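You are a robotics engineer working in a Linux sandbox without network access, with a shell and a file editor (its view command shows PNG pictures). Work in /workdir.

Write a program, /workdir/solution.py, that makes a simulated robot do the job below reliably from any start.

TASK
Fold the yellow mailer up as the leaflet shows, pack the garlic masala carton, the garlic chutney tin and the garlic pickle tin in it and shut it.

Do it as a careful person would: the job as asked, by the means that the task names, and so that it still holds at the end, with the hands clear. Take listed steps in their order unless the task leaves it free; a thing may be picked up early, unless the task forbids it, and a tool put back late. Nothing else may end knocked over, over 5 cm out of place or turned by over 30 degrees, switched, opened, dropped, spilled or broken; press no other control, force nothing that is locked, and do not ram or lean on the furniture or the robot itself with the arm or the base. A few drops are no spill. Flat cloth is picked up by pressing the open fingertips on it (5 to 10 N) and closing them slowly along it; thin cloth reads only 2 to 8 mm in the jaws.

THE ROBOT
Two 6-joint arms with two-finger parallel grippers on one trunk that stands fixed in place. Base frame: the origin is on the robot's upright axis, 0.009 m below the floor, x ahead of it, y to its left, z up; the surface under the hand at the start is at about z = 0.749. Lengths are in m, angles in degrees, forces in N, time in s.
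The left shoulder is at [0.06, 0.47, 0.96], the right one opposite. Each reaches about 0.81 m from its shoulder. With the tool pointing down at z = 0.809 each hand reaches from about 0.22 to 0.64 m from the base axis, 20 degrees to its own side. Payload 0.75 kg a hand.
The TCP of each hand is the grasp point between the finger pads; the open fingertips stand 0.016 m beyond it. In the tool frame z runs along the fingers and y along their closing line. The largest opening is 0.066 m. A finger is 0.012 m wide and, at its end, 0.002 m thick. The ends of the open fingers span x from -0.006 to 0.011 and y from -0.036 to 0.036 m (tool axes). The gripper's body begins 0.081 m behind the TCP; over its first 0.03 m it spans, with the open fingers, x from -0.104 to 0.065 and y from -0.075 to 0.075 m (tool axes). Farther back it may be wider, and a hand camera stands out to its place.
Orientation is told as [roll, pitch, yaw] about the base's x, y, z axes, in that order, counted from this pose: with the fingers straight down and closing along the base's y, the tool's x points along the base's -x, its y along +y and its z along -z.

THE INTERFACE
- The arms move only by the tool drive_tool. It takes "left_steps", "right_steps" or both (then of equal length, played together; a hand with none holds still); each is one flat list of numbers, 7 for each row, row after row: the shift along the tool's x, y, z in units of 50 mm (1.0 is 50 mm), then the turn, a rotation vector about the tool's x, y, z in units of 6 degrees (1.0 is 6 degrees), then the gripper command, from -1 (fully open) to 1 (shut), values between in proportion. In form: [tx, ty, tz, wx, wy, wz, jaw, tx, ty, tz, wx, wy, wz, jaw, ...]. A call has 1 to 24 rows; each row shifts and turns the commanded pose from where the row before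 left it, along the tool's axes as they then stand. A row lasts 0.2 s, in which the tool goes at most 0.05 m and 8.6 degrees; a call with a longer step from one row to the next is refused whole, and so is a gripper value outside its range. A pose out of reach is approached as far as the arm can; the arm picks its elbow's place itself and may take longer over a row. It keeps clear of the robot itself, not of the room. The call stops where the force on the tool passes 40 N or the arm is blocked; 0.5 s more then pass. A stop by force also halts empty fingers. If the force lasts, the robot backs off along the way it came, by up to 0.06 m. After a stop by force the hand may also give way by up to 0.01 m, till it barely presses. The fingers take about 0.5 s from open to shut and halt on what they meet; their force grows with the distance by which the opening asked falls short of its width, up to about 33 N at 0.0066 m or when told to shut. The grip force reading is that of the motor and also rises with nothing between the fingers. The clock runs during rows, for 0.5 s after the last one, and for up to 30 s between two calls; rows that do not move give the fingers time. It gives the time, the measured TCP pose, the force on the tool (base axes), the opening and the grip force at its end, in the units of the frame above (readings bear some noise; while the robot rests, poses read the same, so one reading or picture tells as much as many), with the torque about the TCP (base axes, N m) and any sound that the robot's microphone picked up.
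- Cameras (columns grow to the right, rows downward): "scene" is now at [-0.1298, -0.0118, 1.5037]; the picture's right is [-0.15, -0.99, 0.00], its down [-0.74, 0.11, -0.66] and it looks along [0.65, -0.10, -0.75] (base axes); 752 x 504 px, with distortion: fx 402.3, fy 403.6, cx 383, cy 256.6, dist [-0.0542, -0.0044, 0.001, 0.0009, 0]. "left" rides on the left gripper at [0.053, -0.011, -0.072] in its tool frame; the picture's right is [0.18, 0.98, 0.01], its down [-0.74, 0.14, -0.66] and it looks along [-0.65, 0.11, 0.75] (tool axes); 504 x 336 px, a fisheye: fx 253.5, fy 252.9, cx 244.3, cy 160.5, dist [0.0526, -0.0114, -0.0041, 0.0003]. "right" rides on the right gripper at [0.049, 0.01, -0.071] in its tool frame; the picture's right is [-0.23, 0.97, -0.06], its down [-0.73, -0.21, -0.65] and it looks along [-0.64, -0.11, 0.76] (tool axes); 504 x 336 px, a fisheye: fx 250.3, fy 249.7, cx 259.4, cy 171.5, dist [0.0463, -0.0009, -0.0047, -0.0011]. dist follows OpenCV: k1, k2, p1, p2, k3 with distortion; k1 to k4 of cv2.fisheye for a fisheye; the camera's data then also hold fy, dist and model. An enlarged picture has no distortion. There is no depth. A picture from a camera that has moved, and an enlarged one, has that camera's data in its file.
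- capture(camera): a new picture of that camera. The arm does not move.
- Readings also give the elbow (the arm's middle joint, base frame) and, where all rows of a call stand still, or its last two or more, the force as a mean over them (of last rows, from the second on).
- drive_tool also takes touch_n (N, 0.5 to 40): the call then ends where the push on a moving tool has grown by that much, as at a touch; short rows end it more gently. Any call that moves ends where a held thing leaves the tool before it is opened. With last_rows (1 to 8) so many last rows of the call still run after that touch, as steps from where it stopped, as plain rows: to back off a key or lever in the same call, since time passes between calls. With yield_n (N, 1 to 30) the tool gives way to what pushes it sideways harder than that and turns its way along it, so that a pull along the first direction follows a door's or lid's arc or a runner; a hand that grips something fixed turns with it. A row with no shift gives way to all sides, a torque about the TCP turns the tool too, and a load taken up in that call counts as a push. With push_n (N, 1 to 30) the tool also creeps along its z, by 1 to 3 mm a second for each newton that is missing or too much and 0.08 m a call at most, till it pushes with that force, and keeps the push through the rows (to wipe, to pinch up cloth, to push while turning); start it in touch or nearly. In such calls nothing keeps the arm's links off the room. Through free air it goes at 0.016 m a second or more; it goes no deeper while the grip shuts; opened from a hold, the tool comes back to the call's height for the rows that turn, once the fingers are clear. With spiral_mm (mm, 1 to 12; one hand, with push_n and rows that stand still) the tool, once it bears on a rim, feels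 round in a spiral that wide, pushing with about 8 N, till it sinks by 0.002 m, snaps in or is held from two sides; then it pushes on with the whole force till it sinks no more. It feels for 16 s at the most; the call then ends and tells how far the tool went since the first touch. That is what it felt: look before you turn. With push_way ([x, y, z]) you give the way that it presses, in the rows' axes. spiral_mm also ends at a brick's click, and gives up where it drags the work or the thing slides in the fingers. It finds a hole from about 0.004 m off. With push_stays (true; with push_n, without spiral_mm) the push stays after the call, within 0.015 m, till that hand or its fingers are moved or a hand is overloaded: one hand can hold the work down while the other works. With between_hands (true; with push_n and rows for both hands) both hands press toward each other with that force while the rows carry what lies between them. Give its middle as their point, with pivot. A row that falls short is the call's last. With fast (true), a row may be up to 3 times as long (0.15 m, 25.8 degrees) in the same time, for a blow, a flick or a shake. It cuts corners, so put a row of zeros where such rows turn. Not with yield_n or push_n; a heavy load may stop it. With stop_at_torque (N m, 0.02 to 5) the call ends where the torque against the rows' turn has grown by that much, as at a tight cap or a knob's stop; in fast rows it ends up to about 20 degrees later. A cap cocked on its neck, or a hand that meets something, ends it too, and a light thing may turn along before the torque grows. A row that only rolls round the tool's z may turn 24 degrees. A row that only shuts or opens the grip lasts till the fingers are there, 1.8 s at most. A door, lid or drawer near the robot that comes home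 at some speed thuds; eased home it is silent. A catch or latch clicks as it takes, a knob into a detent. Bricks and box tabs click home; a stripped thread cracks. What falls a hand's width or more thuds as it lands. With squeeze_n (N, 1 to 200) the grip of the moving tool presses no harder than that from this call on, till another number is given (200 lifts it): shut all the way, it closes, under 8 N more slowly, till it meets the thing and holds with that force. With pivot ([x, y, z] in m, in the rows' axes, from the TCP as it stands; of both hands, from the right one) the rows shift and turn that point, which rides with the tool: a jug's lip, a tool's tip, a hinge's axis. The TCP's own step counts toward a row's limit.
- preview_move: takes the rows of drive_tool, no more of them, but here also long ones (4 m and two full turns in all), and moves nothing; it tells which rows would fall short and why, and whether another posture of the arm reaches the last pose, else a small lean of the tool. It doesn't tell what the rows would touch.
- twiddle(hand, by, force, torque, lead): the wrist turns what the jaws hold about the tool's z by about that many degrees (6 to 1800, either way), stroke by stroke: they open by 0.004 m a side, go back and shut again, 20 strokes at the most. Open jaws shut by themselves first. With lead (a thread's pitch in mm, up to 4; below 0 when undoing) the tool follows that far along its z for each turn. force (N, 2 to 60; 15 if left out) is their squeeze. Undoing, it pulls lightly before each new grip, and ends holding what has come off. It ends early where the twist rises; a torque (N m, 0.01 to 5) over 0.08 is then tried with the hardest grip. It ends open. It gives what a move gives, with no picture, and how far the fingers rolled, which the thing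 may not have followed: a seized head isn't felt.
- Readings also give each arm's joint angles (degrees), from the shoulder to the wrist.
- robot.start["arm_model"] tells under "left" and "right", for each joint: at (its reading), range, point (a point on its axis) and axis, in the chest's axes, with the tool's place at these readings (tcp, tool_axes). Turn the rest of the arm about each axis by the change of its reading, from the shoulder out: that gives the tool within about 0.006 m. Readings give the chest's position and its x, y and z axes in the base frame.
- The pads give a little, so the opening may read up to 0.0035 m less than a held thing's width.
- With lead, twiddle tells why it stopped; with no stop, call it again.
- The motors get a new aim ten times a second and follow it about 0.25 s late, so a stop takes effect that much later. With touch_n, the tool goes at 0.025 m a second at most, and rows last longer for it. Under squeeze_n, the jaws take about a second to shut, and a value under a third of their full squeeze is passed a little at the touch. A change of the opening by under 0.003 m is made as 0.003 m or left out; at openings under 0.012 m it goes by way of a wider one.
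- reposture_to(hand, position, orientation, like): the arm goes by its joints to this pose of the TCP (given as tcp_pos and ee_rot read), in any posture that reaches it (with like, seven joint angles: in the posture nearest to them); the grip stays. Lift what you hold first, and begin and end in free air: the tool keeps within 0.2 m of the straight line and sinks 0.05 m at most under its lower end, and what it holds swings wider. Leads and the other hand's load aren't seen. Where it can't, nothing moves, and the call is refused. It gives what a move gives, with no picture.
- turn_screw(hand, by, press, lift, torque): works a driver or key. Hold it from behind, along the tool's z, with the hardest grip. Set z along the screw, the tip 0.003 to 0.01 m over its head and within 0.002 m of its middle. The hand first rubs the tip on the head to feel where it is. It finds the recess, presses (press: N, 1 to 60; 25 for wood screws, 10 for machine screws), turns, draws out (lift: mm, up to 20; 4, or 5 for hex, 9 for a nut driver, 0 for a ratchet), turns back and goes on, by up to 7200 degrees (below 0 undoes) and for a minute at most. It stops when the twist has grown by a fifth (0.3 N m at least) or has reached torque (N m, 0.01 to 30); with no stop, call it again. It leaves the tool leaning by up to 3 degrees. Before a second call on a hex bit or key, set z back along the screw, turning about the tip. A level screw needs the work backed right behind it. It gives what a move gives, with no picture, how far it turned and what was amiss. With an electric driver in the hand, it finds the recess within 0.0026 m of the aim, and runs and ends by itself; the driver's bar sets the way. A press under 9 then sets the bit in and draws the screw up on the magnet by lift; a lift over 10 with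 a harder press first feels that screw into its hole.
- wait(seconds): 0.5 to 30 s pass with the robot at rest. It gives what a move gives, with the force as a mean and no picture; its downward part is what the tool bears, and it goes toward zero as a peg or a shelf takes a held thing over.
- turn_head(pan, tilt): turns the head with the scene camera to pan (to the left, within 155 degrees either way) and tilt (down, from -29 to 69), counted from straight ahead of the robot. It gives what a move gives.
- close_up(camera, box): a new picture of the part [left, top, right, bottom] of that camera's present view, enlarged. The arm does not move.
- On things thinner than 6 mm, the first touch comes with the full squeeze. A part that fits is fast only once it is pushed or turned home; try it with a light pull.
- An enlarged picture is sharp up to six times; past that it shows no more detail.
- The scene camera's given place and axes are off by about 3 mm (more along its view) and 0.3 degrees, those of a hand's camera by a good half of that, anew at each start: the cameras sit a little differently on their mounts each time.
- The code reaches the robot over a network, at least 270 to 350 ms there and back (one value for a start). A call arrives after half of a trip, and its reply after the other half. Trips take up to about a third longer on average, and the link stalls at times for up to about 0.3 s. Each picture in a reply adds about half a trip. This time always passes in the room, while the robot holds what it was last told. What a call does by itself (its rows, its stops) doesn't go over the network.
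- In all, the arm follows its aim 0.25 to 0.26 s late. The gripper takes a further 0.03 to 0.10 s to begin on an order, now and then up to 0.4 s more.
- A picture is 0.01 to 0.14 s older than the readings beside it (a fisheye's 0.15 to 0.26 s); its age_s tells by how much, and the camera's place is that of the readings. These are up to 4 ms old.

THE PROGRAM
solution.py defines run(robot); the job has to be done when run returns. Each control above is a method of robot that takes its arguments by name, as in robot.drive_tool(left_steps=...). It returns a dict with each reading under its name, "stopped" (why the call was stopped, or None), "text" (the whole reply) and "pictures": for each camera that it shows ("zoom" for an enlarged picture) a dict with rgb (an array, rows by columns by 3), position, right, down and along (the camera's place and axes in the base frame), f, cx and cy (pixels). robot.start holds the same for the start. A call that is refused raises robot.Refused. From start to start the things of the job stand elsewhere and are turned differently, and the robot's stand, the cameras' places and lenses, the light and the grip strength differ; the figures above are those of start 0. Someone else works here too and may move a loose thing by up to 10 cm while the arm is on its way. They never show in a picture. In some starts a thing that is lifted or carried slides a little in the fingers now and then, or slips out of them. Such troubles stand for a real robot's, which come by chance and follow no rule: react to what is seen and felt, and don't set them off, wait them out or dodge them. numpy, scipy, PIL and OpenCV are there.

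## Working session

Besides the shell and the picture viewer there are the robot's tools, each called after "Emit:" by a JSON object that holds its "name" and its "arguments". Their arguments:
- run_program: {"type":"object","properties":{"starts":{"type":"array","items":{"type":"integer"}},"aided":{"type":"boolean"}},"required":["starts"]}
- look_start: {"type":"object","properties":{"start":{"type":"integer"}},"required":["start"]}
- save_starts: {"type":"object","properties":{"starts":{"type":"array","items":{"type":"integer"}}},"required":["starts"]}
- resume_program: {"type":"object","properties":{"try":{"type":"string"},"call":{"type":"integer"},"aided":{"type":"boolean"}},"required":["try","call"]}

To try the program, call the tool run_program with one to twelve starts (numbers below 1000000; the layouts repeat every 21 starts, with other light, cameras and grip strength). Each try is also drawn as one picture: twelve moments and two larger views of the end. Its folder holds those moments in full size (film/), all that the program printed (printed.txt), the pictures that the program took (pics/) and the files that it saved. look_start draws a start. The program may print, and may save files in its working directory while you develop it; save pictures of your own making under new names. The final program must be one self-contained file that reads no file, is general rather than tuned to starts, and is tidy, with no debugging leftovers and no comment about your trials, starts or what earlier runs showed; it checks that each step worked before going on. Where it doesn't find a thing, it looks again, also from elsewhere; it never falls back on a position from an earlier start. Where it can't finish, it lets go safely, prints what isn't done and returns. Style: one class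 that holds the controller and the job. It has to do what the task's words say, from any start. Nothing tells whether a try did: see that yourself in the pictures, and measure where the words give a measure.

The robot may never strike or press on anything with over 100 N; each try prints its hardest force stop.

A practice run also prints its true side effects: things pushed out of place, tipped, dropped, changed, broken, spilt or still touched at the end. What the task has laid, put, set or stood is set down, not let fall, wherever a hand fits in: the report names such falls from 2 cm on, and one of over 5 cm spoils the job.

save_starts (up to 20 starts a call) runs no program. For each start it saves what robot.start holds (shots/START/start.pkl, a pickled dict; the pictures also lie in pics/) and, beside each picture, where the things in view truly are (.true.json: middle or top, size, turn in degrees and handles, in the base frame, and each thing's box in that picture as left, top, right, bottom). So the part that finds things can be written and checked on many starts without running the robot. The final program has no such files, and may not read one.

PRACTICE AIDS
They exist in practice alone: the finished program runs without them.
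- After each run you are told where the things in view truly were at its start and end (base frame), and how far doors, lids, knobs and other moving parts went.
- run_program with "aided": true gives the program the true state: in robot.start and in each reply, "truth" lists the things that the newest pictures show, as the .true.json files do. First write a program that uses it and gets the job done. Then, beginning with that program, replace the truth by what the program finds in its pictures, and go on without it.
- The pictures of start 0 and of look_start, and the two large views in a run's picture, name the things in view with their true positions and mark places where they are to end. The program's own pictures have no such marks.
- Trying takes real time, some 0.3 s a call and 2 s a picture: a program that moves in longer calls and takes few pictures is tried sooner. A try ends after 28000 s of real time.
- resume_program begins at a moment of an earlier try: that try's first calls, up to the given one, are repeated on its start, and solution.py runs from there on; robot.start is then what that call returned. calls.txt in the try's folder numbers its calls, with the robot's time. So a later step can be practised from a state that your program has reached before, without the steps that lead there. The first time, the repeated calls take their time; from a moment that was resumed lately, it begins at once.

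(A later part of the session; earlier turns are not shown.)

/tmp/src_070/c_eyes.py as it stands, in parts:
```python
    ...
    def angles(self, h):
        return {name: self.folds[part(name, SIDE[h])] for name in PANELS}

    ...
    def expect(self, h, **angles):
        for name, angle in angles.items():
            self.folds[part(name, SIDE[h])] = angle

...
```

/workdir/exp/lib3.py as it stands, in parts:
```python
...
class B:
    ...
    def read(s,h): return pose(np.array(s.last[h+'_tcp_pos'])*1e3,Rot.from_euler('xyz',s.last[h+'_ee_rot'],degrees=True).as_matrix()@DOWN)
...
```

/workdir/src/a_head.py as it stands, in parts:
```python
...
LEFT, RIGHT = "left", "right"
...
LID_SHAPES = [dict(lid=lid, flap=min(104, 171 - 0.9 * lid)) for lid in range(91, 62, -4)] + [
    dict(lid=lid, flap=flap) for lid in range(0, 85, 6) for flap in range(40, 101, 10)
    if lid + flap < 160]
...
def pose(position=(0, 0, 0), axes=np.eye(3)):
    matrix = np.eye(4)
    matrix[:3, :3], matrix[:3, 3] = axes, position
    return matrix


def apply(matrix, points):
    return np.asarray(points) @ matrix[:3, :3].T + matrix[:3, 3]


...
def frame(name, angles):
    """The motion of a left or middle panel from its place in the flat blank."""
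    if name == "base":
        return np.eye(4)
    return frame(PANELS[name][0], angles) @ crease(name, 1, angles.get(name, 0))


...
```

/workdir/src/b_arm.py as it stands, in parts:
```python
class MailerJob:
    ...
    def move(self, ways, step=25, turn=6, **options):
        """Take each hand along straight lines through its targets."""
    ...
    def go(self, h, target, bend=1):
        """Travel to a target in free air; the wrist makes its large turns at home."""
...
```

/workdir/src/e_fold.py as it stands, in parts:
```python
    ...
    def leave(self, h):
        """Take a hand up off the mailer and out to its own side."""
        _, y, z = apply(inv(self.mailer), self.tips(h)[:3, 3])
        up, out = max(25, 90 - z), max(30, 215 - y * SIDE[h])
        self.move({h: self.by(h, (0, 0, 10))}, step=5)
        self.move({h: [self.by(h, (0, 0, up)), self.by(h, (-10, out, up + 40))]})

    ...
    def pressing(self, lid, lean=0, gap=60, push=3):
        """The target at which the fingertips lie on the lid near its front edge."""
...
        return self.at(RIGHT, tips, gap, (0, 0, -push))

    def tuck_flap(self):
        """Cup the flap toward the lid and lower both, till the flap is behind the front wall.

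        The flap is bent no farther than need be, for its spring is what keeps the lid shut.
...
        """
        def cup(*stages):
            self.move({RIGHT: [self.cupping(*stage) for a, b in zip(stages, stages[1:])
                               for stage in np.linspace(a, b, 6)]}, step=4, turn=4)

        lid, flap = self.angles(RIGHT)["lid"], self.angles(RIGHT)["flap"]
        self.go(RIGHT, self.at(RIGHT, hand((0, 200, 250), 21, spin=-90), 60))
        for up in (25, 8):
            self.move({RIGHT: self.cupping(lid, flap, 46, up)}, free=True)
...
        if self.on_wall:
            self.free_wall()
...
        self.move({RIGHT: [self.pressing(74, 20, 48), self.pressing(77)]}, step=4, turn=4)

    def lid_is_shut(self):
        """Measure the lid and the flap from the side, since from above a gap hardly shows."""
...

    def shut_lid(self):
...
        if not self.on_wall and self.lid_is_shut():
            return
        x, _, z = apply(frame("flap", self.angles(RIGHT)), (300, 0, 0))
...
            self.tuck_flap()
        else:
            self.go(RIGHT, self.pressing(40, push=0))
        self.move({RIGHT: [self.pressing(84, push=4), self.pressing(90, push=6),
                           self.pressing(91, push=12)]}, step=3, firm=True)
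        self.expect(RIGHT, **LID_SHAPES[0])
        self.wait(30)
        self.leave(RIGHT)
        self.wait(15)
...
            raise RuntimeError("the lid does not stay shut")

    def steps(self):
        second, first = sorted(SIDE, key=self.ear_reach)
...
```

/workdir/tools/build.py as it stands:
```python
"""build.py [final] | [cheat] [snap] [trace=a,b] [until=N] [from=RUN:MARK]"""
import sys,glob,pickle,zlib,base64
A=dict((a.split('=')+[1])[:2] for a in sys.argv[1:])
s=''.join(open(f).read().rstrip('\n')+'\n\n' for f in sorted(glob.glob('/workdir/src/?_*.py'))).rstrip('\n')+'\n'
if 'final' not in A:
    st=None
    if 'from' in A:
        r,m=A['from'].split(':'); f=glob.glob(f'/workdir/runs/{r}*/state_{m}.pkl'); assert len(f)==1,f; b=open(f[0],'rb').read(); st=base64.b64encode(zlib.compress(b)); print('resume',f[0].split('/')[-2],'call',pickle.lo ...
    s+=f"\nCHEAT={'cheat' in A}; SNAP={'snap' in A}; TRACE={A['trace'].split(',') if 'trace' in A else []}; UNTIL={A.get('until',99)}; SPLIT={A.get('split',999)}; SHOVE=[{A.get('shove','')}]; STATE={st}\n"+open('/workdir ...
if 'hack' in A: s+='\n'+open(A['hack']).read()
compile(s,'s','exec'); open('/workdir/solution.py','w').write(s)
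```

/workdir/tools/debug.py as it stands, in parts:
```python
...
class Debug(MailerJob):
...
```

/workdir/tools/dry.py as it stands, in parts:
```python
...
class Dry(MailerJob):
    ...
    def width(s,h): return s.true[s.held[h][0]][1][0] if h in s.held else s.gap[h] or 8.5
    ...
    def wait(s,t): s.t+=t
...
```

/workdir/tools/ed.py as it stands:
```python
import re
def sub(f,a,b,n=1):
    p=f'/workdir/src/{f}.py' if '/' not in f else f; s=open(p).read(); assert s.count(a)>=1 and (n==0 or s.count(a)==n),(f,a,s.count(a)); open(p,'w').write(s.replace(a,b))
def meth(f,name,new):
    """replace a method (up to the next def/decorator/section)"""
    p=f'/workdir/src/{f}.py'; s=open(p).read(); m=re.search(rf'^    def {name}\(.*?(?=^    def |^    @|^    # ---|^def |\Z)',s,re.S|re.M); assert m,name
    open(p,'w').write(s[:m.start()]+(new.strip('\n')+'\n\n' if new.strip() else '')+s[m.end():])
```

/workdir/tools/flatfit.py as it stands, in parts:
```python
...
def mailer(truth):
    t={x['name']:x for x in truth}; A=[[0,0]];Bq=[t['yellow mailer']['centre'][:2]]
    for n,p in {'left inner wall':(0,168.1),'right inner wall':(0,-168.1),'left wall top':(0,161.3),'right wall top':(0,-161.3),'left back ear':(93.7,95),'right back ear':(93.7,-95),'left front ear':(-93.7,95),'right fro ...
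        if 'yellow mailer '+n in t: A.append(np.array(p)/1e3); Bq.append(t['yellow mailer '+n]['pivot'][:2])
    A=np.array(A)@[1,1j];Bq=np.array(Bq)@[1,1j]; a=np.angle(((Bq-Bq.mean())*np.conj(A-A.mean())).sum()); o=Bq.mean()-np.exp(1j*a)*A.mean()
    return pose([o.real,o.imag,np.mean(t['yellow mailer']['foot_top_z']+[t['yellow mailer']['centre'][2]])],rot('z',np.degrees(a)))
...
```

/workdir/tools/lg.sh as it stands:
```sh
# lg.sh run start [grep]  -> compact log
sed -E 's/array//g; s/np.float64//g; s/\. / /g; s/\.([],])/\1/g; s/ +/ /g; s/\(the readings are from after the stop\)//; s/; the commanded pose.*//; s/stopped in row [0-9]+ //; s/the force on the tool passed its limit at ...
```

View /workdir/v/a.png

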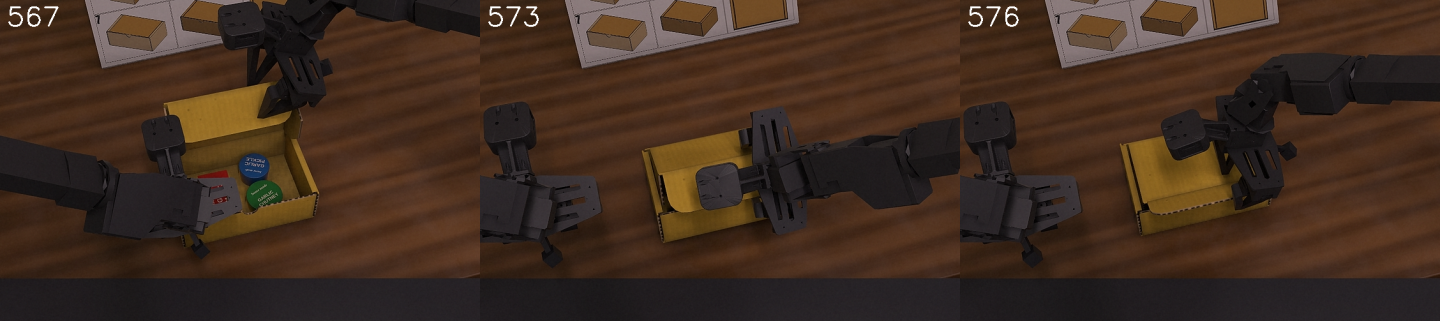

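```bash
cd /workdir && export OMP_NUM_THREADS=1; python - <<'E'
exec(open('tools/ed.py').read())
sub('e_fold','''        The flap is bent no farther than need be, for its spring is what keeps the lid shut.
''','''        The flap is bent no farther than need be, for its spring is what keeps the lid shut.
        The fingertip stays on its face, for its edge would wedge between the jaws.
''')
sub('e_fold',"cup((lid, flap, 46), (lid, 100, 46), (lid, 125, 55))","cup((lid, flap, 46), (lid, 100, 44), (lid, 124, 42))")
sub('e_fold','''cup((lid, 125, 55), (max(lid, 30), 125, 55), (45, 125, 51), (60, 120, 41), (72, 108, 33))
''','''cup((lid, 124, 42), (max(lid, 30), 124, 42), (60, 121, 39), (72, 108, 33))
        if self.width(RIGHT) > self.gap[RIGHT] + 9:
            raise RuntimeError("the tuck flap is wedged between the jaws")
''')
meth('e_fold','shut_lid','''
    def shut_lid(self):
        """Tuck the flap in and press the lid home, for so long that its crease sets."""
        if not self.on_wall and self.lid_is_shut():
            return
        x, _, z = apply(frame("flap", self.angles(RIGHT)), (300, 0, 0))
        if x < -64 or z > 58:
            self.tuck_flap()
        else:
            self.go(RIGHT, self.pressing(40, push=0))
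        self.move({RIGHT: [self.pressing(84, push=4), self.pressing(90, push=6),
                           self.pressing(91, push=12)]}, step=3, firm=True)
        self.expect(RIGHT, **LID_SHAPES[0])
        self.wait(30)
        self.leave(RIGHT)
        self.wait(15)
        if not self.lid_is_shut():
            raise RuntimeError("the lid does not stay shut")
''')
E
cat > /tmp/h3.py <<'E'
_shut=Debug.shut_lid
def shut(s):
    if s.on_wall: s.mailer=s.mailer@pose(SHIFT)
    _shut(s)
Debug.shut_lid=shut
E
python tools/build.py snap split=8 trace=.cup from=075_start70:15
```

```text
resume 075_start70 call 561
```

Emit:
{"name": "resume_program", "arguments": {"try": "075_start70", "call": 561, "aided": true}}

```text
start 70: the program ran to its end; ended at 1463 s after 48 calls; force stops 0; side effects: none; picture: runs/076_start70/film.png
truly, at the start (base frame, m): yellow mailer middle [0.293, 0.086, 0.745], turned -92.0 degrees; garlic masala carton middle [0.432, -0.348, 0.753], turned -95.0 degrees; yellow mailer inside top [0.297, 0.086, 0.746], turned -92.0 degrees; garlic chutney tin middle [0.511, -0.147, 0.754], turned -148.0 degrees; garlic pickle tin middle [0.346, 0.41, 0.756], turned 104.0 degrees; yellow mailer right inner wall middle [0.285, -0.113, 0.745], turned to 0.0 degrees (shut 90.0, open 0.0); yellow mailer right wall top middle [0.286, -0.078, 0.745], turned to 0.0 degrees (shut 90.0, open 0.0); yellow mailer right outer wall middle [0.288, -0.044, 0.745], turned to 0.0 degrees (shut 90.0, open 0.0); yellow mailer right back ear middle [0.38, -0.04, 0.745], turned to 0.0 degrees (shut 90.0, open 0.0); yellow mailer left outer wall middle [0.299, 0.216, 0.745], turned to 0.0 degrees (shut 90.0, open 0.0); yellow mailer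 right front ear middle [0.197, -0.032, 0.745], turned to -0.0 degrees (shut 90.0, open 0.0); yellow mailer left wall top middle [0.3, 0.251, 0.745], turned to 0.0 degrees (shut 90.0, open 0.0); yellow mailer right lid wing middle [0.474, -0.032, 0.745], turned to 0.0 degrees (shut 90.0, open 0.0); yellow mailer left back ear middle [0.39, 0.205, 0.745], turned to 0.0 degrees (shut 90.0, open 0.0); yellow mailer left front ear middle [0.207, 0.212, 0.745], turned to -0.0 degrees (shut 90.0, open 0.0); yellow mailer left inner wall middle [0.302, 0.285, 0.745], turned to 0.0 degrees (shut 90.0, open 0.0)
truly, at the end (base frame, m): yellow mailer middle [0.353, 0.006, 0.745], turned -74.0 degrees; garlic masala carton middle [0.349, 0.04, 0.756], turned 15.0 degrees; yellow mailer inside top [0.357, 0.008, 0.746], turned -74.0 degrees; garlic chutney tin middle [0.343, -0.031, 0.757], turned -52.0 degrees; garlic pickle tin middle [0.394, -0.016, 0.759], turned 80.0 degrees; yellow mailer right wall top middle [0.379, -0.085, 0.808], turned to 89.4 degrees (shut 90.0, open 0.0); yellow mailer right front ear middle [0.345, -0.094, 0.775], turned to 89.5 degrees (shut 90.0, open 0.0); yellow mailer right outer wall middle [0.379, -0.088, 0.776], turned to 89.6 degrees (shut 90.0, open 0.0); yellow mailer right lid wing middle [0.377, -0.078, 0.782], turned to 89.1 degrees (shut 90.0, open 0.0); yellow mailer right inner wall middle [0.377, -0.082, 0.777], turned to 90.0 degrees (shut 90.0, open 0.0); yellow mailer right back ear middle [0.411, -0.076, 0.775], turned to 89.6 degrees (shut 90.0, open 0.0); yellow mailer front wall middle [0.293, -0.01, 0.776], turned to 89.4 degrees (shut 90.0, open 0.0); yellow mailer tuck flap middle [0.296, -0.009, 0.775], turned to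 88.2 degrees (shut 90.0, open 0.0); yellow mailer lid middle [0.353, 0.007, 0.805], turned to 91.4 degrees (shut 90.0, open 0.0)
truly, parts that move: yellow mailer right inner wall turns from 90 (shut) to 0 (open) degrees: 0 at the start, -0.1 to 106 on the way, 90 at the end; yellow mailer right wall top turns from 90 (shut) to 0 (open) degrees: 0 at the start, 0 to 97.3 on the way, 89.4 at the end; yellow mailer right outer wall turns from 90 (shut) to 0 (open) degrees: 0 at the start, -0.2 to 90.4 on the way, 89.6 at the end; yellow mailer right back ear turns from 90 (shut) to 0 (open) degrees: 0 at the start, -8 to 134.5 on the way, 89.6 at the end; yellow mailer left outer wall turns from 90 (shut) to 0 (open) degrees: 0 at the start, -1.7 to 90.4 on the way, 89.6 at the end; yellow mailer right front ear turns from 90 (shut) to 0 (open) degrees: -0 at the start, -23.2 to 135.3 on the way, 89.5 at the end; yellow mailer left wall top turns from 90 (shut) to 0 (open) degrees: 0 at the start, 0 to 97.3 on the way, 90.4 at the end; yellow mailer right lid wing turns from 90 (shut) to 0 (open) degrees: 0 at the start, -0.7 to 148 on the way, 89.1 at the end
```

```bash
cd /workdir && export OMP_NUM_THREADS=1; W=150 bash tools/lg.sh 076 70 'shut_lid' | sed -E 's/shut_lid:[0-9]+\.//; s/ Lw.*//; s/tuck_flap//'
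```

```text
567 1344s > :14.cup:1 r w55.1 off[1.2 -4.5 -1.9] F19 TRUE[352 7 745 15 0] b89.4 f89.4 l2.7 k74.7
569 1348s > :14.cup:1 r w46.2 off[1.1 -4.5 0.9] F16 TRUE[352 7 745 15 0] b89.4 f89.4 l3.0 k113.2
571 1350s > :14.cup:1 r w36.7 off[1.6 -4.8 1.6] F15 TRUE[352 7 745 15 0] f89.4 k130.7
576 1359s > :17.cup:1 r w36.7 off[-0.6 -4.5 -1 ] F14 TRUE[352 7 745 15 0] b91.2 f89.3 l11.9 k128.5
578 1362s > :17.cup:1 r w37.3 off[-1.3 -5 -1.8] F6 TRUE[352 7 745 15 0] b91.2 f89.3 l30.2 k125.9
580 1365s > :17.cup:1 r w37.3 off[-3.2 -2.8 -2 ] F7 TRUE[352 7 745 15 0] b91.2 f89.3 l44.4 k121.9
582 1368s > :17.cup:1 r w37.5 off[-5.6 -1.1 -2.1] F7 TRUE[353 8 745 15 0] b91.2 f89.4 l62.6 k115.1
584 1370s > :17.cup:1 r w44.6 off[-3.3 -1.8 -1.2] F7 TRUE[354 8 745 16 0] b91.2 f89.4 l71.1 k102.5
595 1429s look lid_is_shut:2 True met0.55 M[358.2 -1.4 742.4 15.9] err[5.2 -7.4 -2.6 -0.1] b90 f89 l86 k100
```

```bash
cd /workdir && export OMP_NUM_THREADS=1; python - <<'E'
exec(open('tools/ed.py').read())
sub('e_fold',"(60, 121, 39), (72, 108, 33))","(60, 128, 39), (72, 112, 33))")
E
(echo "SHIFT=(-6,0,6)"; cat /tmp/h3.py) > /tmp/h4.py; python tools/build.py snap split=8 trace=.cup hack=/tmp/h4.py from=075_start70:15
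```

```text
resume 075_start70 call 561
```

```bash
cd /workdir && cat /tmp/h4.py && wc -l src/*.py solution.py
```

```text
SHIFT=(-6,0,6)
_shut=Debug.shut_lid
def shut(s):
    if s.on_wall: s.mailer=s.mailer@pose(SHIFT)
    _shut(s)
Debug.shut_lid=shut
   220 src/a_head.py
   224 src/b_arm.py
   281 src/c_eyes.py
   253 src/d_goods.py
   548 src/e_fold.py
  1635 solution.py
  3161 total
```

Emit:
{"name": "resume_program", "arguments": {"try": "075_start70", "call": 561, "aided": true}}

```text
start 70: the program ran to its end; ended at 1901 s after 209 calls; force stops 0; side effects: none; picture: runs/077_start70/film.png
truly, at the start (base frame, m): yellow mailer middle [0.293, 0.086, 0.745], turned -92.0 degrees; garlic masala carton middle [0.432, -0.348, 0.753], turned -95.0 degrees; yellow mailer inside top [0.297, 0.086, 0.746], turned -92.0 degrees; garlic chutney tin middle [0.511, -0.147, 0.754], turned -148.0 degrees; garlic pickle tin middle [0.346, 0.41, 0.756], turned 104.0 degrees; yellow mailer right inner wall middle [0.285, -0.113, 0.745], turned to 0.0 degrees (shut 90.0, open 0.0); yellow mailer right wall top middle [0.286, -0.078, 0.745], turned to 0.0 degrees (shut 90.0, open 0.0); yellow mailer right outer wall middle [0.288, -0.044, 0.745], turned to 0.0 degrees (shut 90.0, open 0.0); yellow mailer right back ear middle [0.38, -0.04, 0.745], turned to 0.0 degrees (shut 90.0, open 0.0); yellow mailer left outer wall middle [0.299, 0.216, 0.745], turned to 0.0 degrees (shut 90.0, open 0.0); yellow mailer right front ear middle [0.197, -0.032, 0.745], turned to -0.0 degrees (shut 90.0, open 0.0); yellow mailer left wall top middle [0.3, 0.251, 0.745], turned to 0.0 degrees (shut 90.0, open 0.0); yellow mailer right lid wing middle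 [0.474, -0.032, 0.745], turned to 0.0 degrees (shut 90.0, open 0.0); yellow mailer left back ear middle [0.39, 0.205, 0.745], turned to 0.0 degrees (shut 90.0, open 0.0); yellow mailer left front ear middle [0.207, 0.212, 0.745], turned to -0.0 degrees (shut 90.0, open 0.0); yellow mailer left inner wall middle [0.302, 0.285, 0.745], turned to 0.0 degrees (shut 90.0, open 0.0)
truly, at the end (base frame, m): yellow mailer middle [0.428, 0.043, 0.745], turned -54.0 degrees; garlic masala carton middle [0.408, 0.074, 0.756], turned 34.0 degrees; yellow mailer inside top [0.431, 0.046, 0.746], turned -54.0 degrees; garlic chutney tin middle [0.423, -0.001, 0.757], turned -35.0 degrees; garlic pickle tin middle [0.47, 0.029, 0.759], turned 98.0 degrees
truly, parts that move: yellow mailer right inner wall turns from 90 (shut) to 0 (open) degrees: 0 at the start, 0 to 90 on the way, 90 at the end; yellow mailer right wall top turns from 90 (shut) to 0 (open) degrees: 0 at the start, 0 to 89.4 on the way, 89.3 at the end; yellow mailer right outer wall turns from 90 (shut) to 0 (open) degrees: 0 at the start, 0 to 89.6 on the way, 89.6 at the end; yellow mailer right back ear turns from 90 (shut) to 0 (open) degrees: 0 at the start, 0 to 0 on the way, 0 at the end; yellow mailer left outer wall turns from 90 (shut) to 0 (open) degrees: 0 at the start, 0 to 89.7 on the way, 89.6 at the end; yellow mailer right front ear turns from 90 (shut) to 0 (open) degrees: -0 at the start, -0 to -0 on the way, -0 at the end; yellow mailer left wall top turns from 90 (shut) to 0 (open) degrees: 0 at the start, 0 to 91.3 on the way, 90.4 at the end; yellow mailer right lid wing turns from 90 (shut) to 0 (open) degrees: 0 at the start, 0 to 89 on the way, 88.5 at the end
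Trouble with 16: the lid does not stay shut.
Trouble with 16: the lid does not stay shut.
Trouble with 16: the lid does not stay shut.
Trouble with 16: the lid does not stay shut.
Trouble with 16: the lid does not stay shut.
Not done: 16.
```

```bash
cd /workdir && W=170 bash tools/lg.sh 077 70 'shut_lid|tuck|cup|press' | head -70; sed -n '/def fold_wing/,$p' src/e_fold.py
```

```text
567 1344s > shut_lid:6.tuck_flap:14.cup:1 r w54.8 off[1 -4.9 -3.7] F22 TRUE[352 7 745 15 0] b89.4 f89.4 k71.9 Lw89.1 Rw88.5
569 1348s > shut_lid:6.tuck_flap:14.cup:1 r w46.2 off[0.4 -5.2 -2 ] F17 TRUE[352 7 745 15 0] b89.4 f89.4 k104.6 Lw89.1 Rw88.5
571 1350s > shut_lid:6.tuck_flap:14.cup:1 r w37.5 off[1.2 -4.9 1.6] F15 TRUE[352 7 745 15 0] b89.4 f89.4 k117.0 Lw89.1 Rw88.5
576 1358s > shut_lid:6.tuck_flap:17.cup:1 r w37.8 off[-0 -5 -0.9] F14 TRUE[352 7 745 15 0] b91.2 f89.3 l13.6 k117.7 Lw89.1 Rw88.5
578 1361s > shut_lid:6.tuck_flap:17.cup:1 r w37.8 off[-2.7 -5.2 -3.3] F6 TRUE[352 7 745 15 0] b91.2 f89.3 l31.4 k114.7 Lw89.1 Rw88.5
580 1364s > shut_lid:6.tuck_flap:17.cup:1 r w35.6 off[-4.6 -2.2 -2.5] F8 TRUE[352 8 745 15 0] b91.2 f89.3 l45.5 k112.4 Lw89.1 Rw88.5
582 1367s > shut_lid:6.tuck_flap:17.cup:1 r w35.6 off[-4.8 -1 -1.1] F9 TRUE[358 10 745 16 0] b91.2 f89.4 l61.5 k101.0 Lw89.1 Rw88.5
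584 1370s > shut_lid:6.tuck_flap:17.cup:1 r w43.2 off[-3.9 -2.4 -2.6] F5 TRUE[358 10 745 16 0] b91.2 f89.4 l70.8 k84.0 Lw89.1 Rw88.6
595 1429s look shut_lid:15.lid_is_shut:2 True met0.57 M[357.3 -0.8 748.4 16.5] err[0.3 -8.8 3.4 0.5] b92 f92 l55 k85(56!!) Lw94(89) Rw89 Lbe95 Rbe88 Lfe94(90) Rfe91 Lo86(
619 1460s look shut_lid:2.lid_is_shut:2 True met0.57 M[357.3 -1 748.4 16.5] err[0.3 -9 3.4 0.5] b92 f92 l56 k85(56!!) Lw94 Rw90(88) Lbe94 Rbe88 Lfe94 Rfe91 Lo86 Ro92(90) 
628 1486s > shut_lid:6.tuck_flap:14.cup:1 r w56.4 off[-4.6 -0.6 -5.9] F10 TRUE[357 8 745 16 0] b91.1 f90.9 l54.8 k70.1 Lw89.1 Rw88.5
630 1489s > shut_lid:6.tuck_flap:14.cup:1 r w48.1 off[-5.2 0.9 -5.4] F11 TRUE[366 13 745 18 0] b90.7 f90.8 l58.4 k80.9 Lw89.1 Rw88.5
632 1491s > shut_lid:6.tuck_flap:14.cup:1 r w39.2 off[-5.5 1.3 -5.3] F11 TRUE[372 16 745 19 0] b90.6 f90.8 l62.1 k80.2 Lw89.1 Rw88.5
634 1494s > shut_lid:6.tuck_flap:17.cup:1 r w39.2 off[-3.4 1.3 -3.4] F5 TRUE[374 17 745 20 0] b90.6 f90.7 l62.1 k80.2 Lw89.1 Rw88.5
636 1497s > shut_lid:6.tuck_flap:17.cup:1 r w36.2 off[-1.5 -0.4 -4.2] F5 TRUE[375 17 745 20 0] b90.7 f90.7 l70.2 k72.4 Lw89.1 Rw88.6
638 1499s > shut_lid:6.tuck_flap:17.cup:1 r w42.4 off[-1.2 -1.3 -3.7] F5 TRUE[375 17 745 20 0] b91.0 f90.7 l73.6 k69.6 Lw89.1 Rw88.7
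647 1558s look shut_lid:15.lid_is_shut:2 False met0.60 M[375.5 6 748.4 21.5] err[0.5 -9 3.4 0.5] b92 f93(91) l55 k79(57!!) Lw98(89!!) Rw91(88) Lbe97 Rbe88 Lfe96(90!!) Rfe
658 1577s look shut_lid:2.lid_is_shut:2 True met0.61 M[375.2 6.4 748.4 21.6] err[0.2 -8.6 3.4 0.6] b92 f93(91) l55 k77(57!!) Lw99 Rw92(88) Lbe97 Rbe88 Lfe97 Rfe91 Lo88 Ro
667 1594s > shut_lid:6.tuck_flap:14.cup:1 r w55.6 off[-5.4 0 -6 ] F10 TRUE[376 15 745 22 0] b90.7 f90.9 l57.3 k80.9 Lw89.1 Rw88.4
669 1598s > shut_lid:6.tuck_flap:14.cup:1 r w38.6 off[-3.8 -0.2 -5.9] F11 TRUE[390 22 745 25 0] b90.4 f90.8 l63.1 k81.3 Lw89.1 Rw88.4
671 1600s > shut_lid:6.tuck_flap:17.cup:1 r w38.6 off[-2.9 -0.5 -5.5] F7 TRUE[391 23 745 25 0] b90.4 f90.7 l63.7 k81.1 Lw89.1 Rw88.4
673 1604s > shut_lid:6.tuck_flap:17.cup:1 r w38.9 off[-2.1 -0.9 -4.2] F4 TRUE[392 24 745 25 0] b90.6 f90.7 l69.8 k71.8 Lw89.1 Rw88.6
675 1606s > shut_lid:6.tuck_flap:17.cup:1 r w42.1 off[-0.8 -1.7 -3.5] F5 TRUE[392 24 745 25 0] b90.9 f90.7 l73.6 k69.3 Lw89.1 Rw88.7
682 1664s look shut_lid:15.lid_is_shut:2 False met0.62 M[392.5 13.1 748.4 26.9] err[-0.5 -7.9 3.4 -0.1] b92 f93(91) l54 k71(54!!) Lw103(89!!) Rw93(88) Lbe99 Rbe88 Lfe99(9
693 1682s look shut_lid:2.lid_is_shut:2 True met0.64 M[392.3 13.3 748.4 26.9] err[-0.7 -7.7 3.4 -0.1] b92 f93(91) l56 k68(54!!) Lw105 Rw95(88!!) Lbe100 Rbe88 Lfe99 Rfe91 
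702 1699s > shut_lid:6.tuck_flap:14.cup:1 r w57.5 off[-3.7 -0.3 -7 ] F10 TRUE[393 21 745 27 0] b91.0 f90.9 l55.9 k72.2 Lw89.0 Rw88.4
704 1702s > shut_lid:6.tuck_flap:14.cup:1 r w47.8 off[-5 1.2 -7.2] F10 TRUE[403 28 745 29 0] b90.6 f90.8 l59.9 k78.7 Lw89.0 Rw88.4
706 1704s > shut_lid:6.tuck_flap:14.cup:1 r w38.9 off[-4.9 1.3 -6.5] F11 TRUE[408 32 745 30 0] b90.6 f90.7 l63.2 k78.0 Lw89.0 Rw88.4
708 1707s > shut_lid:6.tuck_flap:17.cup:1 r w38.9 off[-3.3 1.3 -5.5] F5 TRUE[409 33 745 30 0] b90.6 f90.7 l64.3 k76.7 Lw89.0 Rw88.4
710 1710s > shut_lid:6.tuck_flap:17.cup:1 r w39.2 off[-1.4 -0.2 -4.6] F6 TRUE[410 33 745 30 0] b90.7 f90.7 l70.0 k70.5 Lw89.0 Rw88.6
712 1712s > shut_lid:6.tuck_flap:17.cup:1 r w42.1 off[-0.5 -1 -4 ] F5 TRUE[410 33 745 30 0] b91.0 f90.7 l73.9 k67.0 Lw89.0 Rw88.7
719 1771s look shut_lid:15.lid_is_shut:2 False met0.66 M[410.2 23.5 748.4 31.6] err[-0.8 -7.5 3.4 0.6] b92 f93(91) l54 k69(54!!) Lw106(89!!) Rw96(88!!) Lbe100 Rbe88 Lfe10
732 1790s look shut_lid:2.lid_is_shut:2 True met0.66 M[410.3 23.4 748.4 31.6] err[-0.7 -7.6 3.4 0.6] b92 f93 l54 k69(54!!) Lw106 Rw99 Lbe100 Rbe88 Lfe100 Rfe91 Lo88 Ro91 
741 1809s > shut_lid:6.tuck_flap:14.cup:1 r w52.9 off[-3.5 -0.4 -7 ] F12 TRUE[416 37 745 32 0] b90.8 f90.8 l59.3 k76.2 Lw89.0 Rw88.4
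743 1812s > shut_lid:6.tuck_flap:14.cup:1 r w38.3 off[-4.2 -1.1 -8.1] F10 TRUE[426 44 745 35 0] b90.6 f90.8 l64.0 k76.8 Lw89.0 Rw88.4
745 1815s > shut_lid:6.tuck_flap:17.cup:1 r w38.1 off[-2.2 -1.4 -5.9] F4 TRUE[427 45 745 35 0] b90.6 f90.7 l64.1 k76.7 Lw89.0 Rw88.4
747 1818s > shut_lid:6.tuck_flap:17.cup:1 r w38.6 off[-1.5 -2.1 -5.9] F6 TRUE[427 45 745 35 0] b90.7 f90.7 l70.7 k68.9 Lw89.0 Rw88.6
749 1820s > shut_lid:6.tuck_flap:17.cup:1 r w41.6 off[-1.1 -2.7 -5 ] F7 TRUE[427 45 745 35 0] b91.0 f90.7 l74.6 k67.0 Lw89.0 Rw88.7
756 1878s look shut_lid:15.lid_is_shut:2 False met0.65 M[429.3 36.3 748.4 36.4] err[1.3 -6.7 3.4 0.4] b94(91) f91 l53(55) k68(54!!) Lw110(89!!) Rw100(88!!) Lbe102 Rbe88 L
757 !! shut_lid:15.lid_is_shut:3.go:11 None None right hand out of reach, approached as far as the arm can: row 5 (row 5: joint 2 at its end (1 is at the shoulder); short
758 !! shut_lid:15.lid_is_shut:3.go:11 None None right hand out of reach, approached as far as the arm can: row 1 (row 1: joint 2 at its end (1 is at the shoulder); short
759 !! shut_lid:15.lid_is_shut:3.go:11 None None right hand out of reach, approached as far as the arm can: row 1 (row 1: joint 2 at its end (1 is at the shoulder); short
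760 !! shut_lid:15.lid_is_shut:3.go:11 None None right hand out of reach, approached as far as the arm can: row 2 (row 2: joint 2 at its end (1 is at the shoulder); short
    def fold_wing(self, h):
        self.relocate(self.work_place(RIGHT, 362, 0, -7 * (1 - SIDE[h])), (16, 5))
        self.grab_wall(OTHER[h])
        for attempt in self.attempts(h, "wing", 80):
            self.pinch(h, "wing", (213, 125), 0, gap=26, back=45)
            self.turn(h, hold=25, wing=156 + 3 * attempt)
            self.turn(h, wing=90)
            self.release(h, gap=24, back=45, away=(0, 110, 20))
            self.look(h, flap=(-24, 12), wing=(0, 110))
        if h == LEFT:
            self.free_wall()

    def fold_flap(self):
        for _ in self.attempts(RIGHT, "flap", 40):
            self.grab_wall(LEFT)
            self.pinch(RIGHT, "flap", (287, 45), 48, spin=180, gap=30)
            self.turn(RIGHT, hold=25, flap=94)
            self.turn(RIGHT, flap=56)
            self.release(RIGHT, gap=24, away=(0, 50, 50))
            self.look(flap=(-20, 80))

    def cupping(self, lid, flap, radius, up=0):
        """The target at which one finger lies on the tuck flap and the other behind the lid."""
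        angles = {"back": 90, "lid": lid, "flap": flap}
        point = apply(frame("flap", angles), (244.8 + radius, 30, -1.5))
        lean = min(lid + np.interp(flap, (75, 125), (0, 8)), 37)
        slack = 22 if up else np.interp(flap, (50, 95, 120), (16, 8, 2.5))
        gap = min(OPEN, (radius * sin(flap) + slack) / cos(lid - lean))
        tips = hand((gap / 2, 0, up), np.interp(lid, (0, 30), (27, 10)), spin=-90)
        return self.at(RIGHT, pose(point, rot("y", -lean)) @ tips, gap, (0, 0, 0 if up else -3))

    def pressing(self, lid, lean=0, gap=60, push=3):
        """The target at which the fingertips lie on the lid near its front edge."""
        point = apply(frame("lid", {"back": 90, "lid": lid}), (210, 30, -1.5))
        tips = pose(point, rot("y", -lean)) @ hand((-gap / 2, 0, 0), 12, spin=-90)
        return self.at(RIGHT, tips, gap, (0, 0, -push))

    def tuck_flap(self):
        """Cup the flap toward the lid and lower both, till the flap is behind the front wall.

        The flap is bent no farther than need be, for its spring is what keeps the lid shut.
        The fingertip stays on its face, for its edge would wedge between the jaws.
        """
        def cup(*stages):
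            self.move({RIGHT: [self.cupping(*stage) for a, b in zip(stages, stages[1:])
                               for stage in np.linspace(a, b, 6)]}, step=4, turn=4)

        lid, flap = self.angles(RIGHT)["lid"], self.angles(RIGHT)["flap"]
        self.go(RIGHT, self.at(RIGHT, hand((0, 200, 250), 21, spin=-90), 60))
        for up in (25, 8):
            self.move({RIGHT: self.cupping(lid, flap, 46, up)}, free=True)
        cup((lid, flap, 46), (lid, 100, 44), (lid, 124, 42))
        if self.on_wall:
            self.free_wall()
        cup((lid, 124, 42), (max(lid, 30), 124, 42), (60, 128, 39), (72, 112, 33))
        if self.width(RIGHT) > self.gap[RIGHT] + 9:
            raise RuntimeError("the tuck flap is wedged between the jaws")
        self.move({RIGHT: [self.pressing(74, 20, 48), self.pressing(77)]}, step=4, turn=4)

    def lid_is_shut(self):
        """Measure the lid and the flap from the side, since from above a gap hardly shows."""
        self.look(RIGHT, LID_SHAPES)
        self.go(RIGHT, self.at(RIGHT, hand((-10, 230, 70), 45, spin=-90), OPEN))
        view = self.picture(RIGHT)
        self.leave(RIGHT)
        self.scan(view, RIGHT, LID_SHAPES)
        spread = np.r_[8, 8, 8, 1, 1, 1, [5 * (name in LID_SHAPES[0]) for name, _ in PARTS]]
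        _, self.folds, met, _ = self.align(view, self.mailer, self.folds, self.mailer[:3, 3],
                                           spread)
        return met > 0.5 and self.angles(RIGHT)["lid"] > 88

    def shut_lid(self):
        """Tuck the flap in and press the lid home, for so long that its crease sets."""
        if not self.on_wall and self.lid_is_shut():
            return
        x, _, z = apply(frame("flap", self.angles(RIGHT)), (300, 0, 0))
        if x < -64 or z > 58:
            self.tuck_flap()
        else:
            self.go(RIGHT, self.pressing(40, push=0))
        self.move({RIGHT: [self.pressing(84, push=4), self.pressing(90, push=6),
                           self.pressing(91, push=12)]}, step=3, firm=True)
        self.expect(RIGHT, **LID_SHAPES[0])
        self.wait(30)
        self.leave(RIGHT)
        self.wait(15)
        if not self.lid_is_shut():
            raise RuntimeError("the lid does not stay shut")

    def steps(self):
        second, first = sorted(SIDE, key=self.ear_reach)
        return [("setting the goods aside", self.make_room),
                ("raising the back wall", self.raise_wall, first, "back"),
                ("raising the front wall", self.raise_wall, second, "front"),
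                *((f"folding the {h} ears in", self.fold_ears, h) for h in (second, first)),
                *(step for h in (first, second)
                  for step in ((f"raising the {h} outer wall", self.crease_side, h),
                               (f"rolling the {h} inner wall in", self.roll_side, h))),
                *((f"packing the {name}", self.pack, name) for name in GOODS),
                *((f"folding the {h} wing", self.fold_wing, h) for h in SIDE),
                ("folding the tuck flap", self.fold_flap),
                ("shutting the lid", self.shut_lid)]

    def let_go(self):
        """Set down what is carried, open the hands and take them clear, the busy one first."""
        self.on_wall = None
        for h in (self.busy, OTHER[self.busy]):
            if norm(self.joints(h)[:3] - HOME) > 5:
                if abs(self.joints(h) - self.want[h]).max() > 10:
                    self.restart(h)
                if self.gap[h] == 0 and self.width(h) > 35:
                    drop = (self.mailer - self.tips(h))[2, 3] + 9
                    self.move({h: self.by(h, (0, 0, drop))}, step=5, firm=True, touch_n=18)
                self.move({h: self.by(h, gap=min(OPEN, self.width(h) + 16))}, still=3, firm=True)
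                self.move({h: self.by(h, (0, 0, 10), 45)}, step=8, firm=True)
                self.leave(h)
                self.home(h)

    def take_stock(self):
        """Measure the folds anew that have been bent since the last look."""
        ranges = np.sort([self.folds, self.seen_folds], 0).T.clip(0, 92).astype(int) + [-4, 8]
        bent = {h: {name: ranges[part(name, side)] for name in PANELS
                    if np.ptp(ranges[part(name, side)]) > 16} for h, side in SIDE.items()}
        h = max(SIDE, key=lambda h: len(bent[h]))
        others = {name: span for name, span in bent[h].items() if name not in SIDE_SHAPES[0]}
        self.look(h, *[SIDE_SHAPES] * (len(others) < len(bent[h])), **others)

    def run(self):
        """Do the steps in their order; one that fails is begun anew with the hands clear."""
        todo, troubles = [("the whole job", self.survey)], 0
        while todo and troubles < 5:
            name, step, *arguments = todo[0]
            try:
                step(*arguments)
                todo = self.steps() if step == self.survey else todo[1:]
            except (RuntimeError, self.robot.Refused) as trouble:
                print(f"Trouble with {name}: {trouble}.")
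                troubles += 1
                with suppress(RuntimeError, self.robot.Refused):
                    self.let_go()
                    self.take_stock()
        if todo:
            print(f"Not done: {', '.join(step[0] for step in todo)}.")
        try:
            self.let_go()
        except (RuntimeError, self.robot.Refused) as trouble:
            print(f"The hands are not clear: {trouble}.")


def run(robot):
    MailerJob(robot).run()
```

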